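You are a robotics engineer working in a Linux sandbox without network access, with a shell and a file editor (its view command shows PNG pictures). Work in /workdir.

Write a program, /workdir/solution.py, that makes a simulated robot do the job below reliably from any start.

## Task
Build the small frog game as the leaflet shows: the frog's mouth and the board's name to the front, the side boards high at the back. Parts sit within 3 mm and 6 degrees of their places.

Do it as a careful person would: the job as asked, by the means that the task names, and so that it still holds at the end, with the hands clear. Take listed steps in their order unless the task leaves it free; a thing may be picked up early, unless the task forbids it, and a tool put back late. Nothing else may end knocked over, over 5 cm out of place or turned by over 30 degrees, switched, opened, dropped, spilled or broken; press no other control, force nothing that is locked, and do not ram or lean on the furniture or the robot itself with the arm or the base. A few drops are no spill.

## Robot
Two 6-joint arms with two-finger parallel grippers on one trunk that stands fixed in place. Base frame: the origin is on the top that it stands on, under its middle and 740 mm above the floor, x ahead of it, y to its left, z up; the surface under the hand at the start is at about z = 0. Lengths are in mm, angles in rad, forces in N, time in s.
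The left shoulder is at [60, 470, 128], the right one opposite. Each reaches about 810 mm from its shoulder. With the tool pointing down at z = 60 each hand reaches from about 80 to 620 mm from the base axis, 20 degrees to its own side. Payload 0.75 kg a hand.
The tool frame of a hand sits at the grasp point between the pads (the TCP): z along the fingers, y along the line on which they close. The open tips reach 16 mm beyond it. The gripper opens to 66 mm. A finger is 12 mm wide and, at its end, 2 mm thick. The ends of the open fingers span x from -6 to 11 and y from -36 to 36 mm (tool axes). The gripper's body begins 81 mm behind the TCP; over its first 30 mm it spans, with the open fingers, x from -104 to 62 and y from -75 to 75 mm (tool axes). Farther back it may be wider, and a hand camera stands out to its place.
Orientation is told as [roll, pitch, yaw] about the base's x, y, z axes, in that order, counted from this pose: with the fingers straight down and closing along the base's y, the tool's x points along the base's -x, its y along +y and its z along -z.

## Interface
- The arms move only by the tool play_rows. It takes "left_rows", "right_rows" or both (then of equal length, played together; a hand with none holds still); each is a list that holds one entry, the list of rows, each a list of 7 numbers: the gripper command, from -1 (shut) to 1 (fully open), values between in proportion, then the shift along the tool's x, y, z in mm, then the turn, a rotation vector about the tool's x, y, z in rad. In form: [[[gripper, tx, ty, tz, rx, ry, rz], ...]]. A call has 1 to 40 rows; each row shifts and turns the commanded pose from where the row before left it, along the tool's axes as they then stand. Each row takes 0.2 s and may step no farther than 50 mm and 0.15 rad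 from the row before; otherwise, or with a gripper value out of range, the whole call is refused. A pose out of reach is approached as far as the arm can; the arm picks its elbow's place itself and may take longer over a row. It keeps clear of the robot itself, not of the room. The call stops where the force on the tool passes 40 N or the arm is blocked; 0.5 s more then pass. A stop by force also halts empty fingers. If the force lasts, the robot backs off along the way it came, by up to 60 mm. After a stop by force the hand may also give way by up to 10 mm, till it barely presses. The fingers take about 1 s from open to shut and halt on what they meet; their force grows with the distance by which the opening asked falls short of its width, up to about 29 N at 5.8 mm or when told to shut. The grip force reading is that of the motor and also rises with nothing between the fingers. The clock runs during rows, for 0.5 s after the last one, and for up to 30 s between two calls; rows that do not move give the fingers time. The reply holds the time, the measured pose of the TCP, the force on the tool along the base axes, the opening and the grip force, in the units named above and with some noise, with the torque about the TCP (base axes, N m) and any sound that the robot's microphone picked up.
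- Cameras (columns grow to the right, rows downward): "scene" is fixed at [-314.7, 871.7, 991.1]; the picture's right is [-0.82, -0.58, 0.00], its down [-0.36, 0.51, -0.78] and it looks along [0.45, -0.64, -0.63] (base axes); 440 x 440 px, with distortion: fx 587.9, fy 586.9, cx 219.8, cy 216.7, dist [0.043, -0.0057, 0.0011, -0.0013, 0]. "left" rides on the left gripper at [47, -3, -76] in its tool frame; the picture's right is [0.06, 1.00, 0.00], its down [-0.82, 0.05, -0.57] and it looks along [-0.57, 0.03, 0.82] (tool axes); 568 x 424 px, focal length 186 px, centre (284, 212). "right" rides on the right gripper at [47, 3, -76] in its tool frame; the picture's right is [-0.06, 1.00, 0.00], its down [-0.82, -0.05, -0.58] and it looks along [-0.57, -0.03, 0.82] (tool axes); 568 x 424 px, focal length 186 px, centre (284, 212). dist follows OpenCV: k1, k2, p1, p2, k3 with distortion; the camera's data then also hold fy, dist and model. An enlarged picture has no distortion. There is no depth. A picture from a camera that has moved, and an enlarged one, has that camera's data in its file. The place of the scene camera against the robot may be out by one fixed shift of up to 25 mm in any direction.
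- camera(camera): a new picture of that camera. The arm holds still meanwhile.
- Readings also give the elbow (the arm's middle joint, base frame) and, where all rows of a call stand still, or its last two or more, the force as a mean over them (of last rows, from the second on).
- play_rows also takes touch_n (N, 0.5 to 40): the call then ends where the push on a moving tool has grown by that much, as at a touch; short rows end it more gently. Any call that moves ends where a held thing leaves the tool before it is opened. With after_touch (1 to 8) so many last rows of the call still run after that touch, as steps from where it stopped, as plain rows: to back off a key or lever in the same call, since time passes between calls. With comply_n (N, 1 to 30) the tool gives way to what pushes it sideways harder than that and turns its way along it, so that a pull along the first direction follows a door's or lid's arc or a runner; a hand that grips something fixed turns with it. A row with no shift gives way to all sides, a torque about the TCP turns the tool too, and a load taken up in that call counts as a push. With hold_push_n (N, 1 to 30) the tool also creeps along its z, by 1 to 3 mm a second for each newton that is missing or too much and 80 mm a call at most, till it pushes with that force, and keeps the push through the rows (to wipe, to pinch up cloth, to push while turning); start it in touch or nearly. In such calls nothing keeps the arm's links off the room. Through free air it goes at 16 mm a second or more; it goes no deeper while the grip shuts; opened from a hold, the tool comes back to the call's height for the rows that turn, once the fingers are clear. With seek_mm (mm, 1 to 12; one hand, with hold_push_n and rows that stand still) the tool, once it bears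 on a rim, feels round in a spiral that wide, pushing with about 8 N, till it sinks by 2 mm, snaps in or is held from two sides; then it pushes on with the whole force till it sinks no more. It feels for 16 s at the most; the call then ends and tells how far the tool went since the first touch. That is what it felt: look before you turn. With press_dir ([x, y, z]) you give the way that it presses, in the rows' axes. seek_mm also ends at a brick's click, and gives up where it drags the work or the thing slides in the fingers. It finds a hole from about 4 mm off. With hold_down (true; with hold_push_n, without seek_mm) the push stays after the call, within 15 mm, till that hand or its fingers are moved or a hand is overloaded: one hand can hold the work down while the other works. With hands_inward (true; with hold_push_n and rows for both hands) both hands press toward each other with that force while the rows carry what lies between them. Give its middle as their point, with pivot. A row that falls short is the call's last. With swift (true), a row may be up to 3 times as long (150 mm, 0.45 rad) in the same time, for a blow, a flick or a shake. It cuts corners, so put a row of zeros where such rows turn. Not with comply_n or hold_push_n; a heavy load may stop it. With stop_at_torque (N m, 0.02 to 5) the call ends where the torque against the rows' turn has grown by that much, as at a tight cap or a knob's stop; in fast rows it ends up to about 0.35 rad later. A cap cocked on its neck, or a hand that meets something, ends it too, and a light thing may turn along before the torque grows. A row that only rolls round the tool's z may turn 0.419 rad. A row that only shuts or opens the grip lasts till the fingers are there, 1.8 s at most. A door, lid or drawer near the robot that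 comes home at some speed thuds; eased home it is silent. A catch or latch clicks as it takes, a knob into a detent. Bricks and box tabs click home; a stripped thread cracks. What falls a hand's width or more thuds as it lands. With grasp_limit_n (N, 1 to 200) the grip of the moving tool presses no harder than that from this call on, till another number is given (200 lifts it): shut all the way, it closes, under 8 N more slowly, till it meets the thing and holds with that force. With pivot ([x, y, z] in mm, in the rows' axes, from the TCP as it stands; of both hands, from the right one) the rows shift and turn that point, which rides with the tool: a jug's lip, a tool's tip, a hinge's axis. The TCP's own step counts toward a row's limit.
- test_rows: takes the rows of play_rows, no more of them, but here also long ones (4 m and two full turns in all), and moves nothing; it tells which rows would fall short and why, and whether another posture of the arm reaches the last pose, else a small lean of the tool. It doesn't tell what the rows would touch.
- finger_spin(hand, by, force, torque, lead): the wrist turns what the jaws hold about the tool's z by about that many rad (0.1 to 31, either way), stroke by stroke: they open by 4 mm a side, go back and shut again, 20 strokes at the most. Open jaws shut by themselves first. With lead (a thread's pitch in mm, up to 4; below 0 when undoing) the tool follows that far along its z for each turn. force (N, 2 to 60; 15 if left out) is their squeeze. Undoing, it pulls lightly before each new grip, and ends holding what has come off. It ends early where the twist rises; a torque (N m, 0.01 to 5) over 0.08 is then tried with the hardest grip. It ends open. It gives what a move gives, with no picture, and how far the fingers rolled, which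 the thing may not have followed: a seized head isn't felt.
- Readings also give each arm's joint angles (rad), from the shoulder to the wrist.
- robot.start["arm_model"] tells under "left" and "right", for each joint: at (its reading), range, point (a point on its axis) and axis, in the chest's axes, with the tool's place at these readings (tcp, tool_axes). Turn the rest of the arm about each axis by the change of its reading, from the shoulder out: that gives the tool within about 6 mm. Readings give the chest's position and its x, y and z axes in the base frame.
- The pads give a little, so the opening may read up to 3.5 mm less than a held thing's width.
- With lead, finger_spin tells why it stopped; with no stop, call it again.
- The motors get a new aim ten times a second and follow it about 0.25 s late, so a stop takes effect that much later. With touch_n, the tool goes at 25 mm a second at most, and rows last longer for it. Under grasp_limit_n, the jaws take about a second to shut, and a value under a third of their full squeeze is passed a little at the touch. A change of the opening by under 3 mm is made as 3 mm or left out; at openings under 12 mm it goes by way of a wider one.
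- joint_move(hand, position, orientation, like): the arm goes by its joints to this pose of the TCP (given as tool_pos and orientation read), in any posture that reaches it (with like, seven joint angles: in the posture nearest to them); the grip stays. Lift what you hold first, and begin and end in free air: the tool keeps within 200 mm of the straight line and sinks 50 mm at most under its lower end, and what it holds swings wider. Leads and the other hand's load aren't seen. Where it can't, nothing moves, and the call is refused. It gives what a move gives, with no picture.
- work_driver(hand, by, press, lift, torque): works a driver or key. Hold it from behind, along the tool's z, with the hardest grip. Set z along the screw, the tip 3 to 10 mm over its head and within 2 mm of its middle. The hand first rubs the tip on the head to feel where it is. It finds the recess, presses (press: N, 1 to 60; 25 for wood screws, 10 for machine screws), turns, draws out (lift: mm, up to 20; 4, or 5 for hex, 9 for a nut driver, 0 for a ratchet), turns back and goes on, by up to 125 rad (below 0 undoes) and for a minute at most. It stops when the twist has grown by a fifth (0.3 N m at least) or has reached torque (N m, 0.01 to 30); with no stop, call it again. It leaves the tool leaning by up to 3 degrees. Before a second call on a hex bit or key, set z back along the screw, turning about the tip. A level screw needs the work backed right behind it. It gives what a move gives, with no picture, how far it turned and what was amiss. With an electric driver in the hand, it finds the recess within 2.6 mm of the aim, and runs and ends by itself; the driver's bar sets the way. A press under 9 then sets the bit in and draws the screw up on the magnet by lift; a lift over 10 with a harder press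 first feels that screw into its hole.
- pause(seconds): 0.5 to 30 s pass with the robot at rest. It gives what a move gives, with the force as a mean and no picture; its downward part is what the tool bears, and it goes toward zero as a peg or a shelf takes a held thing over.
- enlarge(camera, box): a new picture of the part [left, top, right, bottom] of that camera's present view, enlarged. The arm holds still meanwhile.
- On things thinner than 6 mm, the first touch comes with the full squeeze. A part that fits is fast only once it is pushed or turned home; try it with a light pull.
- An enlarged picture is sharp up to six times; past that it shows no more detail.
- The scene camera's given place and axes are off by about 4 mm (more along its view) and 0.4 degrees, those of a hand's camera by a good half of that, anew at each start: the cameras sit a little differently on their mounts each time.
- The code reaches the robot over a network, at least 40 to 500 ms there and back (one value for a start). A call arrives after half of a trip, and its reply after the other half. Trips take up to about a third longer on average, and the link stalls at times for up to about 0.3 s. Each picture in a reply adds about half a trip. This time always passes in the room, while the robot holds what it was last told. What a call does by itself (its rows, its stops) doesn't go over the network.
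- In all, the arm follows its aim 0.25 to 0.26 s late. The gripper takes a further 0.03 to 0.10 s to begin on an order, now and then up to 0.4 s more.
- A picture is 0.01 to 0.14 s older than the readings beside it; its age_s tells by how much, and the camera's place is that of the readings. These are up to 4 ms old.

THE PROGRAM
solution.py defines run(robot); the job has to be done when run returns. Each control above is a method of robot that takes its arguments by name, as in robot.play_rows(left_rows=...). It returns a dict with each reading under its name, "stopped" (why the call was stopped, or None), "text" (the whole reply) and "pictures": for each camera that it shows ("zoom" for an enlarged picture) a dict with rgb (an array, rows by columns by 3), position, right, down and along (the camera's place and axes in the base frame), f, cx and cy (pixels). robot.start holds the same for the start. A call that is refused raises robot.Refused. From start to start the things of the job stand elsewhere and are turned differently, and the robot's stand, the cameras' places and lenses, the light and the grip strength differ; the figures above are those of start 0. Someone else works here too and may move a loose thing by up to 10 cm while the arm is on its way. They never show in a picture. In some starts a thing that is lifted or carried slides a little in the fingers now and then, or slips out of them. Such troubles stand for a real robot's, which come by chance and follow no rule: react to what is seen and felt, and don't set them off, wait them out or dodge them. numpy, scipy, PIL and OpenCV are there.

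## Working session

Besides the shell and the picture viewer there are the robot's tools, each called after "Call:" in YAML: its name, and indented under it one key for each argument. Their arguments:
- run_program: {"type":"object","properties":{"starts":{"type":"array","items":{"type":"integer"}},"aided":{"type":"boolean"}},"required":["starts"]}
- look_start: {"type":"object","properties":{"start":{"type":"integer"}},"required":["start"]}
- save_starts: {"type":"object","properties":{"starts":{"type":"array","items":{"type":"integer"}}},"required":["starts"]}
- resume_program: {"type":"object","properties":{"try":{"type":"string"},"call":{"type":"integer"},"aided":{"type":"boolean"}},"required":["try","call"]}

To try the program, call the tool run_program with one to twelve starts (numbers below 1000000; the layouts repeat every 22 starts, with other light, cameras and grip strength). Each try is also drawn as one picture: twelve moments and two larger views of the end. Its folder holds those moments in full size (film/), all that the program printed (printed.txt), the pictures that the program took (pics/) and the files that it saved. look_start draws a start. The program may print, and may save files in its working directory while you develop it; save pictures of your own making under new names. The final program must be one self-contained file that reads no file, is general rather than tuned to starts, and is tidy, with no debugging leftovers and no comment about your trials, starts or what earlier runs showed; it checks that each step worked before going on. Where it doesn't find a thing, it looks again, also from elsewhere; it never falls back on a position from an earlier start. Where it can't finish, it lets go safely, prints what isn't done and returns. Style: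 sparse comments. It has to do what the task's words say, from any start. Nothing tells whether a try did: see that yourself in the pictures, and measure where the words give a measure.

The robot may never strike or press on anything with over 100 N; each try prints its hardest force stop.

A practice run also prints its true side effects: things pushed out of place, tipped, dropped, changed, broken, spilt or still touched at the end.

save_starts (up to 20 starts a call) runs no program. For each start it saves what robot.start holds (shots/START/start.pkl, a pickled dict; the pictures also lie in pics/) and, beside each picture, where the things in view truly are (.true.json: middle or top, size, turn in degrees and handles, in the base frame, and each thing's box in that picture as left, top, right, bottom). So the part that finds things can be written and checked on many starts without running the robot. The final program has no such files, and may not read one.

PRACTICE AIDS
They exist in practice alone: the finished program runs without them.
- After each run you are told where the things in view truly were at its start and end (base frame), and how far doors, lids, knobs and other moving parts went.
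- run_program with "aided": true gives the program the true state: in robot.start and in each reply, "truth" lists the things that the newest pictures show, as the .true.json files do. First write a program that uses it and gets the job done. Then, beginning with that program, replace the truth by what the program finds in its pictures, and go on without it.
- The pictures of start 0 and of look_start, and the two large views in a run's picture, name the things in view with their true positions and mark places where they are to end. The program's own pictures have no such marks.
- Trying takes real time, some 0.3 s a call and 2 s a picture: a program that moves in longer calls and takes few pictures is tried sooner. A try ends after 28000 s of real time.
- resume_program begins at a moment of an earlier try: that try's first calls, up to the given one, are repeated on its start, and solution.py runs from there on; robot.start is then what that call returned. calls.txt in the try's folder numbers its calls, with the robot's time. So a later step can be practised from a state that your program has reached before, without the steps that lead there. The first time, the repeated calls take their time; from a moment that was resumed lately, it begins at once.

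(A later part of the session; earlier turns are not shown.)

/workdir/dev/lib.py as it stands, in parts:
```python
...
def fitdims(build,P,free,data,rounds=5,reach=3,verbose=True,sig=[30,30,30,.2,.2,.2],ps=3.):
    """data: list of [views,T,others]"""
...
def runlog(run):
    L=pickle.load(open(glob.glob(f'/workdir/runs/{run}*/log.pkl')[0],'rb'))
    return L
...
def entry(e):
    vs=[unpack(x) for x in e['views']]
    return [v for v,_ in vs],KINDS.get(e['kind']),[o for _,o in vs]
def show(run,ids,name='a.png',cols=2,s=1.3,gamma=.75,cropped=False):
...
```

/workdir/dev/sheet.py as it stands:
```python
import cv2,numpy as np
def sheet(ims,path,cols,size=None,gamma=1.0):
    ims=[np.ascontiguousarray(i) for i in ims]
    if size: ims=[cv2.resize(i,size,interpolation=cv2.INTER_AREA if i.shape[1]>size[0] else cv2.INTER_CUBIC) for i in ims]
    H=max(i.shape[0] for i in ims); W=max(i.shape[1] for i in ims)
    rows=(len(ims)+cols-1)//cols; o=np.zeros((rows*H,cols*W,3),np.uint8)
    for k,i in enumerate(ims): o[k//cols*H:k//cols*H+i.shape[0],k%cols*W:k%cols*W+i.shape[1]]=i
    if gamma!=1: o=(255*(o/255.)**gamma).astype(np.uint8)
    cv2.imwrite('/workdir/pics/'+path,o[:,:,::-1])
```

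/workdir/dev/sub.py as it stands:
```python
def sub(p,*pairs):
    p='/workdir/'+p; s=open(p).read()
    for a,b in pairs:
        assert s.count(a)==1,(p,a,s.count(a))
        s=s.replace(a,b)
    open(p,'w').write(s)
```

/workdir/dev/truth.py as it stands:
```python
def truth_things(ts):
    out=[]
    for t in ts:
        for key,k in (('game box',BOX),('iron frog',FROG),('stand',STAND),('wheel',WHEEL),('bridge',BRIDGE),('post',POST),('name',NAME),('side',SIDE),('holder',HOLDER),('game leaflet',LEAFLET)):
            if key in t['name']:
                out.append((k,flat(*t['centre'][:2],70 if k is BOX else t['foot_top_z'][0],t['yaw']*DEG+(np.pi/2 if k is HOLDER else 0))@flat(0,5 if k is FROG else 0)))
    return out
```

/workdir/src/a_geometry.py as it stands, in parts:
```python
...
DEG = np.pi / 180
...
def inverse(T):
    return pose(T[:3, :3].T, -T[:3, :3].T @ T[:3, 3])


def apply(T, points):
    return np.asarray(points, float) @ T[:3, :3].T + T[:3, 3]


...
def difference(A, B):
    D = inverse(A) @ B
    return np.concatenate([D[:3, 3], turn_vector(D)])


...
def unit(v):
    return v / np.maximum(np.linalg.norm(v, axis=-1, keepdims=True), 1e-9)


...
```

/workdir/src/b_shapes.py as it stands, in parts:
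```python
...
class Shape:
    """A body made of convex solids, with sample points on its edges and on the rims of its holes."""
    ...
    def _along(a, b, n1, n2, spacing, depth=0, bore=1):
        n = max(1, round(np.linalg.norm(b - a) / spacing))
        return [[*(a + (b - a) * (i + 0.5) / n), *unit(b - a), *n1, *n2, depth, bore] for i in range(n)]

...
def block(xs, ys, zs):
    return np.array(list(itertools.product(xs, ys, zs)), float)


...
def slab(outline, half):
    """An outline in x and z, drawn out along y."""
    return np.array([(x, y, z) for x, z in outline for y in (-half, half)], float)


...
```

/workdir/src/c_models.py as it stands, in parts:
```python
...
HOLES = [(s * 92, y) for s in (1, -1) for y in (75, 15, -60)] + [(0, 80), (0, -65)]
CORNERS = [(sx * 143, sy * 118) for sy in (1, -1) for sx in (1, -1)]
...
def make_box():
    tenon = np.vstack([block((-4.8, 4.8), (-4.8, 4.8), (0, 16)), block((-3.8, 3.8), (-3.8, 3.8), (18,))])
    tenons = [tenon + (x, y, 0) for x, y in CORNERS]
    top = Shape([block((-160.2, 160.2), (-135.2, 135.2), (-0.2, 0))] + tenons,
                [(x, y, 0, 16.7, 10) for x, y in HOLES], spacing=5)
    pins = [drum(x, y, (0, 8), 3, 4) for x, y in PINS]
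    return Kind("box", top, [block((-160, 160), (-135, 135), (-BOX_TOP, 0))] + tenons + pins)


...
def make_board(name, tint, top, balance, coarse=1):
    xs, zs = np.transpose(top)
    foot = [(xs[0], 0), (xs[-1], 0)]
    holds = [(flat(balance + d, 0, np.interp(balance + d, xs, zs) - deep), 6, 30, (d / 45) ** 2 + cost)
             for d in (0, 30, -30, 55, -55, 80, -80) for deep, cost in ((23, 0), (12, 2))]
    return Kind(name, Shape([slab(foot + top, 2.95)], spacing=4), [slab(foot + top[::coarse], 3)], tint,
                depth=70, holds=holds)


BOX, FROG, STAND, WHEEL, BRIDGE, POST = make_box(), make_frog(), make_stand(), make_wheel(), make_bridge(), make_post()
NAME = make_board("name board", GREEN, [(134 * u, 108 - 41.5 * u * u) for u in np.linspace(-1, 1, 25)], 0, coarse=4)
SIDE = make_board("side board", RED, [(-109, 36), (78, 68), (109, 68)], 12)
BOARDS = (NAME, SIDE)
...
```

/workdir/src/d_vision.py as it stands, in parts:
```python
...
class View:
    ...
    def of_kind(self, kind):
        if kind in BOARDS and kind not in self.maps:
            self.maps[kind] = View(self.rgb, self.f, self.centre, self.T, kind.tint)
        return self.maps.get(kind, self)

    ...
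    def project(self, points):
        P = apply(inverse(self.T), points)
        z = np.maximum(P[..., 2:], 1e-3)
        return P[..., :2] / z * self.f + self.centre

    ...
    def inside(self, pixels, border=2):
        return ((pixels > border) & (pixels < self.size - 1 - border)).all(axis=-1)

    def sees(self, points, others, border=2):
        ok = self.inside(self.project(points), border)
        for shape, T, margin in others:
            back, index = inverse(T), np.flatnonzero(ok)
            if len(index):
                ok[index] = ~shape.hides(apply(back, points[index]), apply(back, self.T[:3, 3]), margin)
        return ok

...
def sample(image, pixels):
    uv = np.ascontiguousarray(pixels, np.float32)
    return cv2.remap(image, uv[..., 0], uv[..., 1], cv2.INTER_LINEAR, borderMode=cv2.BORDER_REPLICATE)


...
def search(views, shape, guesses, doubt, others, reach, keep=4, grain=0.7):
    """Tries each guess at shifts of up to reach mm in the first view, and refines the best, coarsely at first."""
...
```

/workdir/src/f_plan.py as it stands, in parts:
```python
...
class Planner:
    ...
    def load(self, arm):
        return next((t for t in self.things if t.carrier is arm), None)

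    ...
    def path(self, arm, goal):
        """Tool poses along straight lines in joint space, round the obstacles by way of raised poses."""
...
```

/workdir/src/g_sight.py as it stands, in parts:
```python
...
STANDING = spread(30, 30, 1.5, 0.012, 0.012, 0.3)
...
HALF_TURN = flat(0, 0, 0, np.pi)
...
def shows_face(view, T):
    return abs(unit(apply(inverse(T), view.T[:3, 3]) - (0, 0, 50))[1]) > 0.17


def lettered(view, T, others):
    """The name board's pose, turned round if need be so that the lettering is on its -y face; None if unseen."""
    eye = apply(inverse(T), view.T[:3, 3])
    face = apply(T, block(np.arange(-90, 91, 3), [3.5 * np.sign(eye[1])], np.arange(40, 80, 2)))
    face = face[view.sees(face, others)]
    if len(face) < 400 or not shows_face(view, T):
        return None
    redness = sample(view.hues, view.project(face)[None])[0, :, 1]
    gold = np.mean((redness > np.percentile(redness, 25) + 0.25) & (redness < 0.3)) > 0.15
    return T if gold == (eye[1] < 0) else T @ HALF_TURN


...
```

View /workdir/pics/a.png

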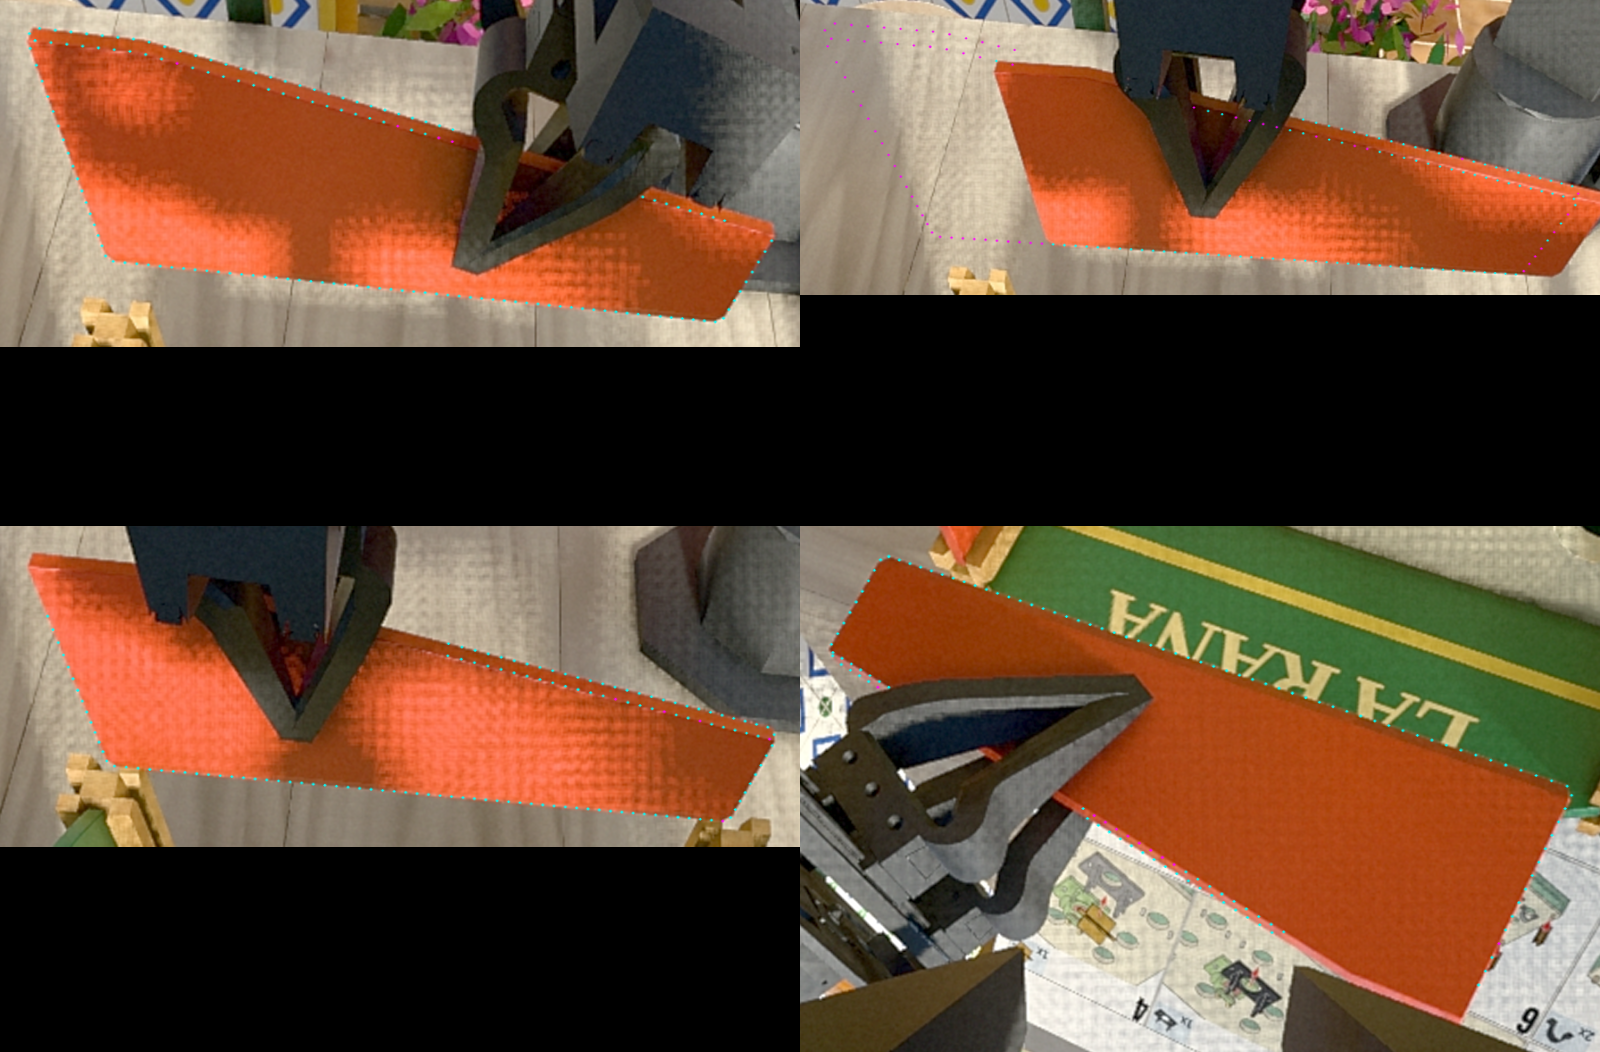

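```bash
cd /workdir && for r in 14 5 6; do echo == $r; awk '/PLAN paddle/{p=1} /PLAN bridge/{p=0} p' runs/022_start$r/log.txt | grep -v "settle\|travel\|sight_box" | cut -c1-175 | head -48; done
```

```text
== 14
[102] PLAN paddle wheel right from [ 341.3 -346.9   -1.9] to [229.4  -1.3  70. ] tilt 1 cost 14.1 stop t 280
[105]   #37 sight_standing paddle wheel share 0.88 n 228 moved [ 1.4 -0.2  0. ] [0.  0.2 0.1] | vs truth [ 0.3 -6.8 -1.8] [-0.3 -0.6 -0.2]
[111]  grip right 0 -> 25.1
[116]   #39 sight_held paddle wheel share 0.80 n 166 moved [0.1 0.6 1.4] [ 0.4 -0.3 -0. ] | vs truth [4.5 0.9 0. ] [-0.1  0.   0.1]
[119]   #41 sight_held paddle wheel share 0.75 n 167 moved [-0.3 -0.  -0.3] [ 0.1  0.2 -0. ] | vs truth [ 4.3  0.8 -0.3] [-0.1  0.3 -0.1]
[124]   lower -4 at [ 1.   1.3 -0.6] [ 0.2 -0.2 -0.1] F [ 0.  -0.7  5.3] w 25.1
[126]  grip right 42 -> 42.1
[127] PLAN paddle wheel left from [229.5  -1.4  70. ] to [387.   60.6  87.3] tilt 15 cost 1.9  t 331
[131]   #43 sight_standing paddle wheel share 0.93 n 170 moved [ 0.7  1.7 -0.9] [ 0.2 -0.1  0.7] | vs truth [ 6.1  0.3 -0.9] [ 0.2 -0.1 -0.2]
[136]  grip left 0 -> 25.1
[140]   #45 sight_held paddle wheel share 0.90 n 116 moved [ 1.5 -0.3 -1.1] [-0.  -0.7 -0. ] | vs truth [ 5.4 -3.4 -2. ] [ 0.3 -0.6  0.2]
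[143]   #47 sight_held paddle wheel share 0.89 n 114 moved [0.  0.  0.1] [-0.4  0.  -0.1] | vs truth [ 4.8 -3.7 -1. ] [-0.5  0.1  0.4]
[148]   lower 18 at [-1.6 -1.6 23.5] [-0.3  0.6  0.3] F [1.2 0.7 8.1] w 25.1
[149]   circle 18 at [ 0.7  1.8 16.6] [0.1 0.1 0.3] F [ 3.8 -2.6 -0.4] w 25.1
[150]   lower 6 at [0.8 1.  6.3] [ 0.1 -0.2  0.2] F [-0.6 -0.6  0.7] w 25.1
[151]   lower -4 at [ 0.4  1.2 -1. ] [-0.1  0.2  0. ] F [-1.2  0.1  4.4] w 25.1
[153]  grip left 42 -> 42.0
[156]   #49 inspect paddle wheel share 0.66 n 148 moved [-0.6 -1.1 -0. ] [3.9 0.7 0.2] | vs truth [ 4.4 -4.6  1.3] [3.8 0.7 0.6]
[156]   #50 inspect paddle wheel share 0.68 n 148 moved [-0.7 -3.6 -2.8] [-1.   1.3  0.4] | vs truth [ 4.3 -7.2  2.5] [-1.   1.3  0.8]
[159]   #52 inspect paddle wheel share 0.77 n 146 moved [-0.5 -0.2 -2.5] [ 5.  -1.1  0.2] | vs truth [ 4.5 -3.7 -1.2] [ 5.  -1.1  0.7]
[162]   #54 inspect paddle wheel share 0.56 n 174 moved [-1.   1.7  2.8] [ 4.8 -1.   0.5] | vs truth [ 4.  -1.8  4.1] [ 4.8 -1.   1. ]
[162]   #55 inspect paddle wheel share 0.57 n 174 moved [-1.   1.7 -1.2] [ 4.8 -1.   0.5] | vs truth [ 4.  -1.8  4.1] [ 4.8 -1.   1. ]
[162] TROUBLE the paddle wheel doesn't sit right t 391
[164]  grip left 54.0 -> 54.0
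[166]  grip right 54.1 -> 54.0
[166] PLAN paddle wheel left from [387.   60.3  84.8] to [386.6  60.7  87.3] tilt 15 cost 1.8  t 398
[169]   #57 sight_standing paddle wheel share 0.81 n 149 moved [-1.7  1.8  0.8] [3.4 0.7 0.2] | vs truth [ 2.9 -1.9 -0.3] [ 8.4 -0.4  0.9]
[175]  grip left 0 -> 25.1
[179]   #59 sight_held paddle wheel share 0.77 n 166 moved [0.5 0.2 1.1] [ 0.2 -0.4 -0.2] | vs truth [ 4.  -4.4 -0.6] [ 0.6 -0.3  0.1]
[183]   #61 sight_held paddle wheel share 0.72 n 166 moved [-0.4 -0.2 -0.4] [-0.2  0.2  0.2] | vs truth [ 3.2 -4.5 -0.4] [-0.3  0.4  0.6]
[188]   lower 18 at [-0.5  0.6 22.8] [-0.   0.2 -0.1] F [-1.   0.4  9.5] w 25.1
[189]   circle 18 at [ 0.1  0.2 17.6] [-0.   0.2 -0. ] F [ 3.3 -4.  -0.7] w 25.1
[190]   lower 6 at [-0.  -0.3  6.9] [-0.2  0.3  0. ] F [-0.1  0.1  0.7] w 25.1
[191]   lower -4 at [-0.4  0.1  0. ] [-0.2  0.5 -0.1] F [ 1.1 -1.6 10.4] w 25.1
[193]  grip left 42 -> 42.1
[196]   #63 inspect paddle wheel share 0.89 n 167 moved [-0.3 -3.4 -2.2] [-9.4  1.1  0.4] | vs truth [ 2.7 -6.8 -0.9] [-9.4  1.   0.9]
[199]   #65 inspect paddle wheel share 0.77 n 159 moved [ 1.3 -3.  -1.4] [-10.2   1.1   0.3] | vs truth [ 4.3 -6.3 -0.1] [-10.2   1.1   0.8]
[202]   #67 inspect paddle wheel share 0.55 n 153 moved [ 1.8 -3.7 -1.9] [-5.7  0.3 -0.2] | vs truth [ 4.8 -7.1 -0.6] [-5.7  0.2  0.4]
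[202]   #68 inspect paddle wheel share 0.42 n 157 moved [ 1.6 -1.1 -4.1] [-2.9  1.2 -2. ] | vs truth [ 4.6 -4.4  1.2] [-2.9  1.2 -1.5]
[202] TROUBLE the paddle wheel doesn't sit right t 454
[204]  grip left 54.1 -> 54.0
[206]  grip right 66.0 -> 65.9
[206] PLAN paddle wheel left from [389.9  60.3  85.1] to [386.5  60.7  87.3] tilt 9 cost 2.5  t 461
[209]   #70 sight_standing paddle wheel share 0.91 n 139 moved [ 1.9 -0.9  1. ] [-1.1 -2.2 -0.1] | vs truth [ 4.7 -7.5  0.1] [-10.5  -1.1   1. ]
[215]  grip left 0 -> 24.8
[220]   #72 sight_held paddle wheel share 0.74 n 157 moved [-2.5  0.2  1.4] [-0.   0.6  0. ] | vs truth [-4.4  3.9 -0.7] [ 0.1  0.8 -0. ]
[223]   #74 sight_held paddle wheel share 0.78 n 153 moved [-0.3 -0.1 -0. ] [-0.   0.6 -0.1] | vs truth [-4.8  4.3 -0.6] [0.  1.  0.5]
[228]   lower 18 at [ 1.2 -0.4 22. ] [ 0.3 -0.6 -0. ] F [ 1.4 -0.2  6.5] w 24.8
== 5
[154] PLAN paddle wheel right from [ 157.9 -348.    -2.5] to [229.1 -13.6  87.3] tilt 0 cost 6.8  t 435
[156]   #61 sight_standing paddle wheel share 0.84 n 228 moved [0.4 0.7 1. ] [-0.4  0.2  0. ] | vs truth [ 1.1  4.8 -1.5] [-0.   0.1 -0.2]
[157] TROUBLE the paddle wheel is too near the robot for that grasp t 441
[159]  grip left 66.0 -> 66.0
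[161]  grip right 64.6 -> 64.6
[161] PLAN paddle wheel right from [ 157.2 -347.9   -1.5] to [229.1 -13.6  87.3] tilt 0 cost 6.8  t 445
[163]   #62 sight_standing paddle wheel share 0.86 n 228 moved [-0.5 -0.5 -0.3] [-0.2 -0.1  0. ] | vs truth [ 0.6  4.3 -1.8] [-0.2 -0.  -0.2]
[164] TROUBLE the paddle wheel is too near the robot for that grasp t 453
[166]  grip left 66.0 -> 66.0
[168]  grip right 64.6 -> 64.6
[168] PLAN paddle wheel right from [ 157.8 -348.2   -1.8] to [229.1 -13.6  87.3] tilt 40 cost 11.0  t 458
[171]   #63 sight_standing paddle wheel share 0.77 n 235 moved [ 1.6  0.6 -0.5] [ 0.  -0.2  0.1] | vs truth [ 2.2  4.9 -2.3] [-0.2 -0.2 -0.1]
[175]  grip right 0 -> 25.9
[180]   #65 sight_held paddle wheel share 0.92 n 116 moved [ 1.2 -1.2 -0.3] [ 1.   0.6 -0. ] | vs truth [ 0.1 -5.7 -0.7] [ 0.8 -1.1 -0.3]
[183]   #67 sight_held paddle wheel share 0.91 n 116 moved [ 0.1 -0.1 -0. ] [-0.1 -0.5  0. ] | vs truth [ 0.1 -6.5 -1.1] [ 0.1 -1.1  0.2]
[188]   lower 18 at [ 0.8 -0.5 17.1] [-0.2  0.2  0.1] F [-0.2  0.4  0.6] w 25.9
[189]   lower 6 at [-0.2 -0.5  5.7] [ 0.1  0.1 -0.1] F [0.2 0.5 2.2] w 25.9
[190]   lower -4 at [-0.4 -0.4 -1. ] [-0.1  0.5 -0. ] F [-0.6 -2.4  5.9] w 25.9
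[192]  grip right 42 -> 41.8
[195]   #69 inspect paddle wheel share 0.90 n 165 moved [ 0.  -1.9 -1.4] [-10.    1.5   0.4] | vs truth [-0.9 -8.7 -0.1] [-10.    1.5   0.9]
[198]   #71 inspect paddle wheel share 0.57 n 176 moved [ 1.8 -2.   3.2] [-4.8 -0.2  0.1] | vs truth [ 0.9 -8.8  4.5] [-4.8 -0.2  0.5]
[198]   #72 inspect paddle wheel share 0.57 n 176 moved [ 1.9 -2.  -0.8] [-4.8 -0.5 -0. ] | vs truth [ 1.  -8.8  4.5] [-4.8 -0.5  0.4]
[201]   #74 inspect paddle wheel share 0.56 n 160 moved [ 2.   0.7 -0.2] [-2.6 -1.  -1.3] | vs truth [ 1.1 -6.2  1.1] [-2.6 -1.1 -0.9]
[201]   #75 inspect paddle wheel share 0.58 n 160 moved [ 1.8 -0.3 -4. ] [-4.6 -0.6 -0.9] | vs truth [ 0.9 -7.1  1.3] [-4.6 -0.6 -0.4]
== 6
[99] PLAN paddle wheel right from [ 137.1 -281.3   -1.3] to [282.3 -71.1  87.3] tilt 0 cost 1.9  t 255
[101]   #37 sight_standing paddle wheel share 0.84 n 228 moved [-0.4 -0.  -0.9] [ 0.1  0.2 -0.1] | vs truth [-1.4  2.7 -2.2] [-0.2  0.  -1.3]
[108]  grip right 0 -> 25.4
[112]   #39 sight_held paddle wheel share 0.75 n 167 moved [-0.7 -0.7  1. ] [0.2 0.2 0.3] | vs truth [ 2.4  2.3 -1.2] [ 0.6 -0.4 -1.4]
[115]   #41 sight_held paddle wheel share 0.72 n 166 moved [ 0.4 -0.3 -0.3] [-0.5 -0.8 -0.3] | vs truth [ 1.9  1.8 -1.6] [-0.5 -1.1 -1.8]
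[119]   lower 18 at [ 0.4  0.3 20.3] [-0.3  0.2  0. ] F [0.  0.3 0.6] w 25.4
[120]   lower 6 at [-0.1  0.5  7.2] [-0.3  0.2 -0.3] F [ 1.  -0.2 -0.2] w 25.4
[121]   lower -4 at [ 0.2 -0.4 -0.4] [-0.3  0.3 -0.2] F [ 0.8 -1.   5.3] w 25.4
[123]  grip right 42 -> 42.4
[126]   #43 inspect paddle wheel share 0.82 n 211 moved [ 2.3  1.2 -1.4] [ 8.   0.1 -0.1] | vs truth [ 1.4  4.5 -0.1] [ 8.  -0.  -1.4]
[129]   #45 inspect paddle wheel share 0.67 n 172 moved [ 2.6 -0.7 -0.1] [ 5.3 -2.3 -0.9] | vs truth [1.7 2.6 1.2] [ 5.2 -2.4 -2.2]
[129]   #46 inspect paddle wheel share 0.84 n 163 moved [ 1.6  1.4 -5.6] [ 8.2 -0.2  0.1] | vs truth [ 0.7  4.7 -0.3] [ 8.2 -0.3 -1.2]
[132]   #48 inspect paddle wheel share 0.64 n 177 moved [  0.2 -12.5   1.6] [-4.   4.6 -1.1] | vs truth [-1.  -9.2  2.9] [-3.9  4.6 -2.5]
[132]   #49 inspect paddle wheel share 0.66 n 167 moved [ 1.3  0.2 -5. ] [3.4 1.  0. ] | vs truth [0.3 3.6 0.3] [ 3.4  1.  -1.3]
[445] PLAN paddle wheel right from [280.3 -71.7  83.1] to [282.6 -71.2  87.3] tilt 8 cost 2.5  t 812
[448]   #147 sight_standing paddle wheel share 0.83 n 169 moved [0.4 2.3 2. ] [ 0.2  0.3 -0.8] | vs truth [ 2.1  5.3 -0.6] [ 8.3 -1.3 -0.9]
[452]  grip right 0 -> 25.4
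[456]   #149 sight_held paddle wheel share 0.77 n 165 moved [-2.   0.3  1.9] [1.  1.3 0.2] | vs truth [-1.1 -2.1  0.6] [ 0.9  1.4 -0.8]
[459]   #151 sight_held paddle wheel share 0.72 n 164 moved [ 0.1  0.  -0.1] [ 0.1 -0.   0.2] | vs truth [-0.7 -2.9 -0.9] [ 0.2  0.  -0.8]
[464]   lower 18 at [ 0.6  0.  18.7] [ 0.3 -0.3 -0.3] F [1.1 0.5 0.7] w 25.4
[465]   lower 6 at [0.5 0.3 7.4] [ 0.  -0.3  0.1] F [-0.9 -0.4  2. ] w 25.4
[466]   lower -4 at [ 0.4  0.6 -0.2] [ 0.3 -0.3 -0. ] F [-1.3 -0.7  7.5] w 25.4
[468]  grip right 42 -> 42.2
[471]   #153 inspect paddle wheel share 0.63 n 149 moved [ 1.1  0.9 -2.7] [ 0.2  0.4 -0.1] | vs truth [-0.3 -3.  -3.4] [ 0.2  0.4 -1.1]
[471]   #154 inspect paddle wheel share 0.73 n 166 moved [ 0.3  0.6 -3.4] [-1.3  0.8 -0.3] | vs truth [-1.1 -3.2 -0.1] [-1.3  0.8 -1.3]
[474]   #156 inspect paddle wheel share 0.76 n 179 moved [ 0.4  1.6 -2.9] [-0.9  0.3 -0.1] | vs truth [-1.  -2.2 -3.6] [-0.9  0.4 -1. ]
[477]   #158 inspect paddle wheel share 0.87 n 182 moved [ 0.   0.5 -1.9] [ 0.3  1.1 -0.4] | vs truth [-1.3 -3.3 -2.6] [ 0.3  1.1 -1.3]
[480]   #160 inspect bridge share 0.87 n 177 moved [ 0.4  0.3 -1.1] [-0.2  0.1 -0.4] | vs truth [-1.2 -1.2 -1.1] [-0.2  0.1 -0.3]
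[483]   #162 inspect bridge share 0.91 n 185 moved [-0.6 -0.4 -1. ] [-0.4 -0.2 -0.1] | vs truth [ 1.1  4.3 -1. ] [-0.4 -0.2 -1. ]
[487]   #164 inspect post share 0.94 n 190 moved [-0.6  0.3  0.5] [ 0.2 -0.   0. ] | vs truth [-0.8  1.6  0.5] [ 0.2 -0.  -0.9]
[491]   #166 inspect post share 0.96 n 265 moved [ 0.3 -0.1 -0.6] [0.2 0.1 6.2] | vs truth [ 3.8 -2.9 -0.6] [ 0.2  0.1 -0.8]
[494]   #168 inspect post share 0.89 n 145 moved [-0.8 -0.8 -1.2] [-0.4  0.9  6. ] | vs truth [ 2.7 -3.4 -1.2] [-0.3  1.  -1. ]
[494] TROUBLE the post doesn't sit right t 900
[496]  grip left 42.0 -> 42.0
[498]  grip right 54.2 -> 54.3
[498] PLAN post right from [434.9 -82.7  69.4] to [435.  -82.4  70. ] tilt 15 cost 0.8  t 905
[501]   #170 sight_standing post share 0.98 n 128 moved [-0.2  0.5  0.6] [ 0.1  0.  -0.3] | vs truth [ 3.8 -2.5  0.1] [ 0.3  0.1 -1.1]
[505]  grip right 0 -> 25.0
[509]   #172 sight_held post share 0.85 n 136 moved [-0.1 -0.2  2.4] [0.3 0.4 0.3] | vs truth [ 4.6 -2.2 -0.6] [ 0.2  0.4 -0.4]
[512]   #174 sight_held post share 0.89 n 129 moved [ 0.1 -0.3 -0.1] [-0.2 -0.1 -0.1] | vs truth [ 5.3 -1.9 -0.2] [ 0.3 -0.  -1. ]
[516]   lower 11 at [-0.9  0.5 13.6] [0.3 0.3 0.1] F [ 1.  -0.5  1.6] w 25.0
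[517]   circle 11 at [-0.8  1.1 11.3] [0.3 0.1 0.1] F [-2.  -1.3 -0.3] w 25.0
[518]   lower -4 at [-0.7  1.2  0.1] [0.1 0.3 0.1] F [-0.1 -1.4  4. ] w 25.0
[520]  grip right 38 -> 38.0
[523]   #176 inspect post share 0.98 n 129 moved [ 0.   1.1 -0. ] [ 0.7  0.1 -0.1] | vs truth [ 5.1 -1.6 -0. ] [ 0.7  0.1 -1. ]
[526]   #178 inspect post share 0.89 n 202 moved [-0.8  1.  -0.6] [ 0.5  0.5 -0.2] | vs truth [ 4.3 -1.8 -0.6] [ 0.5  0.5 -1.2]
[529]   #180 inspect post share 0.97 n 202 moved [ 0.1  1.7 -1.4] [ 0.8 -0.1  2.7] | vs truth [-2.1  1.7 -1.4] [ 0.8 -0.1 -1.3]
[532]   #182 inspect post share 0.92 n 252 moved [-0.1 -0.7 -0.2] [0.1 0.2 3. ] | vs truth [-2.4 -0.6 -0.2] [ 0.1  0.2 -1. ]
```

```bash
cd /workdir && python - <<'P'
import sys; sys.path.insert(0,'/workdir/dev')
from lib import *
show('022_start14',[197,209,194,196],cols=2,s=1.5)
for run in ('022_start14','022_start5','022_start6'):
    L=runlog(run); last=None
    for e in L:
        w=[(t['centre'],t['yaw'],t['tilt']) for t in e['truth'] if 'wheel' in t['name'] and 102<=t['centre'][2]<=104]
        if w and w!=last: print(run,e['call'],w); last=w
P
```

```text
022_start14 155 [([383.0, 56.0, 103.0], -93.0, 9)]
022_start14 195 [([383.0, 58.0, 103.0], -93.0, 9)]
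022_start14 235 [([382.0, 57.0, 103.0], 87.0, 9)]
022_start14 271 [([382.0, 58.0, 103.0], 87.0, 9)]
022_start14 309 [([383.0, 56.0, 103.0], 87.0, 9)]
022_start14 346 [([383.0, 55.0, 103.0], -93.0, 9)]
022_start14 383 [([383.0, 58.0, 103.0], -93.0, 9)]
022_start14 927 [([410.0, 60.0, 103.0], -81.0, 9)]
022_start5 194 [([237.0, -15.0, 103.0], 89.0, 9)]
022_start6 125 [([281.0, -68.0, 103.0], -163.0, 9)]
022_start6 470 [([283.0, -67.0, 103.0], 17.0, 0)]
022_start6 522 [([283.0, -67.0, 103.0], 17.0, 1)]
```

View /workdir/pics/a.png

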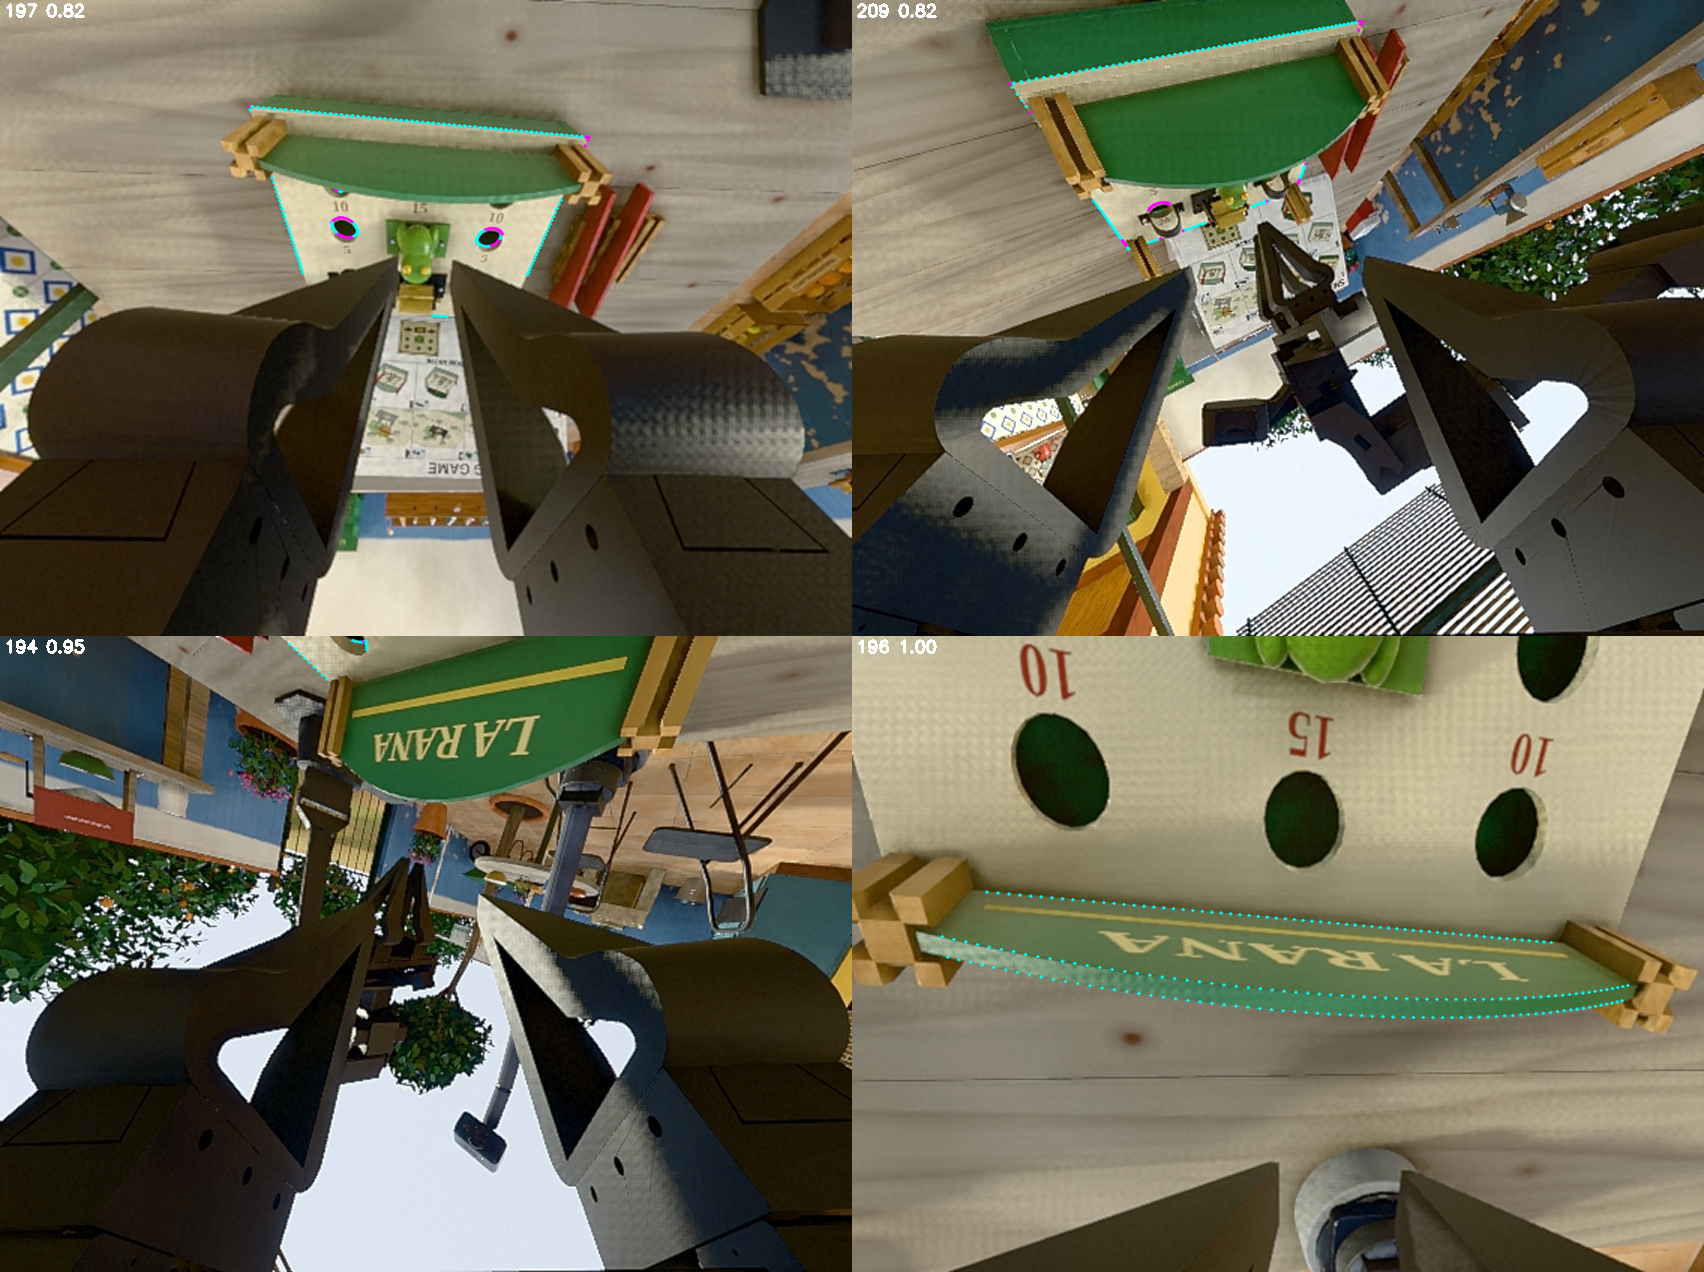

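```bash
cd /workdir && cat > /tmp/t.py <<'P'
import sys; sys.path.insert(0,'/workdir/dev')
from lib import *
def build(P):
    tenon = np.vstack([block((-4.8, 4.8), (-4.8, 4.8), (0, 16)), block((-3.8, 3.8), (-3.8, 3.8), (18,))])
    tenons = [tenon + (x, y, 0) for x, y in CORNERS]
    return Shape([block((-P['a'], P['a']), (-P['b'], P['b']), (-P['t'], 0))] + tenons,[(x, y, 0, 16.7, 10) for x, y in HOLES], spacing=5)
data=[]
for run in ('022_start5','022_start6','022_start14'):
    L=runlog(run)
    E=[e for e in L if e['tag']=='sight_box' and e['share']>.5]
    for e in E[::2]:
        vs,k,o=entry(e); data.append((run,vs,o,e))
print(len(data))
P=dict(a=160.2,b=135.2,t=10.)
fitdims(build,P,['a','b','t'],[[vs,e['fit'],o[0]] for _,vs,o,e in data[::3]],rounds=4,reach=2)
for name,S in (('thin',BOX.shape),('thick',build(dict(a=160.2,b=135.2,t=10.))),('fit',build(P))):
    out=[]
    for run,vs,o,e in data:
        f=search(vs,S,e['guesses'],e['doubt'],o,e['reach'],**e['kw'])
        U=[U for K,U in truth_things(e['truth']) if K is BOX][0]
        out.append([int(run.split('t')[-1]),f.share,*difference(e['guesses'][0],f.T),*difference(U,f.T)])
    out=np.array(out); d=out[:,8:].copy()
    for r in (5,6,14): d[out[:,0]==r]-=np.median(d[out[:,0]==r],0)
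    print(name,'share',np.percentile(out[:,1],[0,5,25,50]),'dev',np.percentile(np.linalg.norm(d[:,:3],axis=1),[50,75,90,97,100]),'ang',np.percentile(np.linalg.norm(d[:,3:],axis=1),[50,75,90,97,100])/DEG, 'z',np.median(out[:,10]))
P
time python /tmp/t.py
```

```text
137
share [0.64 0.95 1.  ] a=160.06(0.04) b=135.12(0.04) t=10.54(0.39)
thin share [0.8  0.84 0.93 0.96] dev [ 0.62  1.17  2.41  4.74 21.33] ang [0.21 0.46 0.65 1.49 5.45] z 0.09827759562064387
thick share [0.67 0.78 0.93 0.96] dev [ 0.57  1.02  1.88  4.69 21.28] ang [0.18 0.36 0.59 0.9  5.46] z 0.08832833743748836
fit share [0.65 0.79 0.93 0.96] dev [ 0.62  1.04  1.88  4.68 21.27] ang [0.18 0.37 0.58 0.88 5.45] z 0.16802475345107837
real	0m43.944s
user	0m40.845s
sys	0m3.400s
```

```bash
cd /workdir && cat > /tmp/t.py <<'P'
import sys; sys.path.insert(0,'/workdir/dev')
from lib import *
rows=[];ims=[]
for run in ['022_start5','022_start6','022_start14']+[f'021_start{n}' for n in (0,3,5,7,8,9,10,11,14,16,17,19)]:
    L=pickle.load(open(f'/workdir/runs/{run}/log.pkl','rb'))
    for i,e in enumerate(L):
        U=[U for K,U in truth_things(e['truth'] or []) if K is NAME]
        if not U: continue
        U=U[0]
        if e['kind']=='name board' and e['share']>.7 and e['call']<920:
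            vs,k,o=entry(e); T=e['fit']
            if T[:3,0]@U[:3,0]<0: T=T@HALF_TURN
        elif e['tag']=='tile' and e['call']<400:
            vs,k,o=entry(e)
            if vs[0].inside(vs[0].project(apply(U,NAME.shape.corners))).mean()<.6: continue
            oth=[x for x in o[0] if np.linalg.norm((x[1]-U)[:3,3])>25]
            oth+=[(SIDE.bulk,V,2) for K,V in truth_things(e['truth']) if K is SIDE]; o=[oth]
            f=search([vs[0].of_kind(NAME)],NAME.shape,[U],STANDING,o,20)
            if f.share<.8: continue
            T=f.T
        else: continue
        v=vs[0]; eye=apply(inverse(T),v.T[:3,3]); s=unit(eye-(0,0,50))[1]
        G=block(np.arange(-130,131,1.),[3*np.sign(eye[1])],np.arange(105,0,-1.)); 
        face=apply(T,block(np.arange(-70,71,2),[3*np.sign(eye[1])],np.arange(46,78,2))); ok=v.sees(face,o[0])
        if ok.sum()<300 or abs(s)<.08: continue
        red=sample(v.hues,v.project(face[ok])[None])[0,:,1]
        rows.append((s,np.percentile(red,88)-np.percentile(red,20),np.percentile(red,20),ok.mean(),run,i))
        if s<-.15: ims.append(np.ascontiguousarray(sample(v.rgb,v.project(apply(T,G)).reshape(261,105,2).transpose(1,0,2))))
for r in sorted(rows): print('%.2f c %.2f base %.2f seen %.2f %s %d'%r)
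sheet(ims[:24],'a.png',6)
P
time python /tmp/t.py | awk '{printf "%s | ", $0; if (NR%2==0) print ""}'
```

```text
-0.83 c 0.99 base -1.10 seen 0.86 022_start5 126 | -0.82 c 0.98 base -1.09 seen 0.86 022_start5 128 | 
-0.80 c 0.69 base -0.71 seen 0.93 022_start6 103 | -0.77 c 0.69 base -0.71 seen 0.93 022_start6 105 | 
-0.76 c 1.11 base -1.24 seen 0.93 022_start14 222 | -0.75 c 1.12 base -1.24 seen 0.90 022_start14 253 | 
-0.75 c 1.11 base -1.23 seen 0.89 022_start14 268 | -0.75 c 1.08 base -1.20 seen 1.00 022_start14 191 | 
-0.75 c 1.09 base -1.21 seen 0.92 022_start14 224 | -0.75 c 1.11 base -1.23 seen 0.89 022_start14 270 | 
-0.74 c 1.12 base -1.20 seen 0.89 022_start14 237 | -0.74 c 1.12 base -1.20 seen 0.89 022_start14 238 | 
-0.74 c 1.07 base -1.18 seen 1.00 022_start14 193 | -0.74 c 1.12 base -1.23 seen 0.89 022_start14 240 | 
-0.73 c 1.10 base -1.21 seen 0.90 022_start14 255 | -0.70 c 0.79 base -0.93 seen 1.00 022_start5 130 | 
-0.61 c 0.69 base -0.72 seen 1.00 022_start6 107 | -0.50 c 0.78 base -0.80 seen 1.00 022_start14 22 | 
-0.46 c 0.71 base -0.73 seen 1.00 022_start6 21 | -0.42 c 0.69 base -0.64 seen 0.65 021_start5 16 | 
-0.34 c 0.62 base -0.59 seen 1.00 021_start9 18 | -0.29 c 0.50 base -0.53 seen 1.00 022_start6 22 | 
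-0.23 c 0.25 base -0.37 seen 1.00 022_start14 273 | -0.23 c 0.25 base -0.37 seen 1.00 022_start14 258 | 
-0.22 c 0.25 base -0.37 seen 1.00 022_start14 227 | -0.22 c 0.25 base -0.37 seen 1.00 022_start14 196 | 
-0.22 c 0.25 base -0.36 seen 1.00 022_start14 243 | -0.20 c 0.22 base -0.34 seen 1.00 022_start14 212 | 
-0.17 c 0.13 base -0.10 seen 0.43 022_start5 22 | -0.11 c 0.14 base -0.24 seen 1.00 022_start6 186 | 
0.17 c 0.10 base -0.66 seen 1.00 021_start5 23 | 0.17 c 0.08 base -0.60 seen 0.99 021_start9 26 | 
0.18 c 0.14 base -0.71 seen 1.00 022_start5 21 | 0.19 c 0.15 base -0.77 seen 1.00 022_start5 37 | 
0.20 c 0.08 base -0.66 seen 1.00 021_start0 24 | 0.25 c 0.16 base -0.87 seen 1.00 022_start5 40 | 
0.27 c 0.02 base -0.57 seen 1.00 021_start17 23 | 0.34 c 0.17 base -1.07 seen 1.00 022_start5 20 | 
0.34 c 0.10 base -0.64 seen 1.00 022_start14 275 | 0.34 c 0.10 base -0.64 seen 1.00 022_start14 198 | 
0.35 c 0.10 base -0.66 seen 1.00 022_start14 245 | 0.35 c 0.10 base -0.65 seen 1.00 022_start14 229 | 
0.35 c 0.10 base -0.66 seen 1.00 022_start14 214 | 0.35 c 0.10 base -0.65 seen 1.00 022_start14 260 | 
0.70 c 0.06 base -1.12 seen 1.00 022_start14 210 | 0.73 c 0.09 base -1.30 seen 0.87 022_start14 219 | 
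0.74 c 0.08 base -1.29 seen 0.91 022_start14 250 | 0.75 c 0.09 base -1.28 seen 0.90 022_start14 265 | 
0.76 c 0.11 base -1.27 seen 0.92 022_start14 234 | 0.77 c 0.10 base -1.29 seen 1.00 022_start14 203 | 
0.80 c 0.09 base -1.17 seen 0.99 022_start14 208 | 0.83 c 0.07 base -1.17 seen 0.99 022_start14 206 | 
real	0m10.270s
user	0m9.960s
sys	0m0.499s
```

View /workdir/pics/a.png

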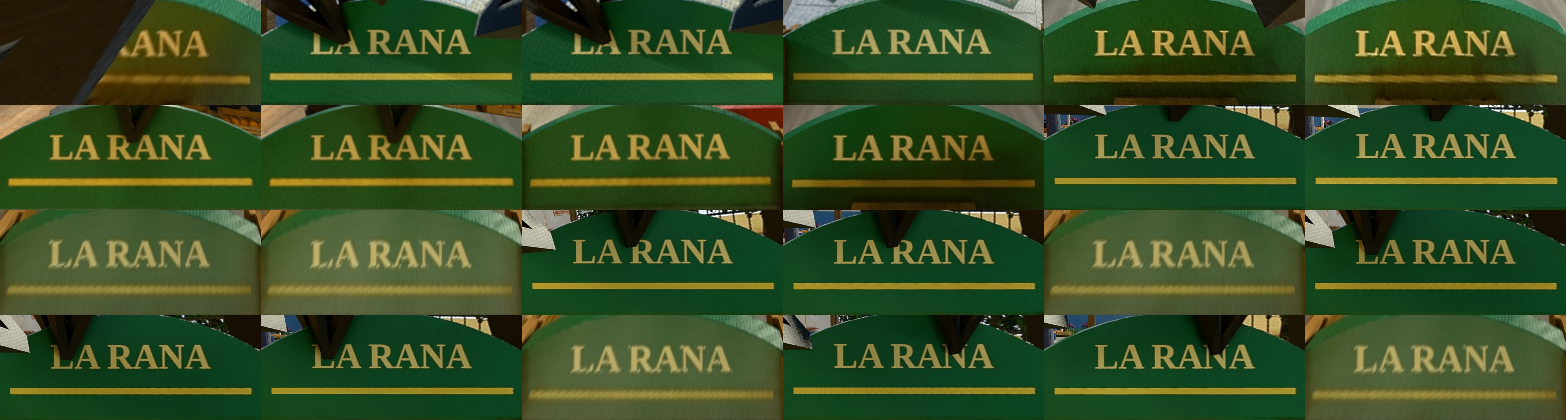

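```bash
cd /workdir && cat > /tmp/e.py <<'P'
import sys; sys.path.insert(0,'/workdir/dev')
from sub import sub
sub('src/b_shapes.py',
 ("n = max(1, round(np.linalg.norm(b - a) / spacing))","n = max(1, round(np.linalg.norm((b - a) / spacing)))"))
sub('src/c_models.py',
 ("block((-160.2, 160.2), (-135.2, 135.2), (-0.2, 0))","block((-160.1, 160.1), (-135.1, 135.1), (-10, 0))"),
 ("Shape([slab(foot + top, 2.95)], spacing=4)","Shape([slab(foot + top, 2.9)], spacing=np.array([4, 4, 1.6]))"),
 ("[(-109, 36), (78, 68), (109, 68)]","[(-109, 35.5), (80, 67.7), (109, 67.7)]"),
 )
sub('src/g_sight.py',
 ("""    face = apply(T, block(np.arange(-90, 91, 3), [3.5 * np.sign(eye[1])], np.arange(40, 80, 2)))
    face = face[view.sees(face, others)]
    if len(face) < 400 or not shows_face(view, T):
        return None
    redness = sample(view.hues, view.project(face)[None])[0, :, 1]
    gold = np.mean((redness > np.percentile(redness, 25) + 0.25) & (redness < 0.3)) > 0.15
""","""    face = apply(T, block(np.linspace(-80, 80, 33), [3 * np.sign(eye[1])], np.linspace(52, 74, 12)))
    seen = view.sees(face, others).reshape(33, 12)
    redness = sample(view.hues, view.project(face).reshape(33, 12, 2))[..., 1]
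    strokes = np.abs(np.diff(redness, axis=0))[seen[1:] & seen[:-1]]
    if len(strokes) < 180 or not shows_face(view, T):
        return None
    gold = np.percentile(strokes, 70) > -0.17 * np.percentile(redness[seen], 20)
"""))
P
python /tmp/e.py && python - <<'P'
s=open('/tmp/t.py').read()
a=s.index("        face=apply(T,block(np.arange(-70"); b=s.index("        if s<-.15")
s=s[:a]+'''        face = apply(T, block(np.linspace(-80, 80, 33), [3 * np.sign(eye[1])], np.linspace(52, 74, 12)))
        seen = v.sees(face, o[0]).reshape(33, 12)
        redness = sample(v.hues, v.project(face).reshape(33, 12, 2))[..., 1]
        strokes = np.abs(np.diff(redness, axis=0))[seen[1:] & seen[:-1]]
        if len(strokes)<100 or abs(s)<.08: continue
        rows.append((s,np.percentile(strokes,70)/-np.percentile(redness[seen],20),np.percentile(redness[seen],20),seen.mean(),run,i))
'''+s[b:]
open('/tmp/t.py','w').write(s)
P
python /tmp/t.py | awk '{printf "%s %s %s| ", $1,$3,$7; if (NR%7==0) print ""}'
```

```text
-0.83 0.76 0.83| -0.82 0.73 0.82| -0.80 0.80 0.93| -0.77 0.81 0.93| -0.76 0.73 0.94| -0.75 0.71 0.91| -0.75 0.77 0.89| 
-0.75 0.74 1.00| -0.75 0.74 0.93| -0.75 0.75 0.89| -0.74 0.77 0.87| -0.74 0.77 0.87| -0.74 0.71 1.00| -0.74 0.74 0.87| 
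-0.73 0.74 0.90| -0.70 0.73 1.00| -0.61 0.77 1.00| -0.50 0.77 1.00| -0.46 0.74 1.00| -0.42 0.71 0.64| -0.34 0.74 1.00| 
-0.29 0.68 1.00| -0.23 0.45 1.00| -0.23 0.45 1.00| -0.22 0.45 1.00| -0.22 0.46 1.00| -0.22 0.45 1.00| -0.20 0.43 1.00| 
-0.17 0.92 0.43| -0.11 0.43 1.00| 0.18 0.03 1.00| 0.18 0.03 0.92| 0.18 0.03 1.00| 0.19 0.03 1.00| 0.20 0.04 1.00| 
0.25 0.03 0.99| 0.27 0.01 1.00| 0.34 0.04 1.00| 0.34 0.02 1.00| 0.34 0.02 1.00| 0.35 0.02 1.00| 0.35 0.02 1.00| 
0.35 0.02 1.00| 0.35 0.02 1.00| 0.70 0.02 1.00| 0.73 0.02 0.87| 0.74 0.02 0.91| 0.75 0.02 0.90| 0.76 0.02 0.87| 
0.77 0.02 1.00| 0.80 0.03 0.99| 0.83 0.03 1.00| 
```

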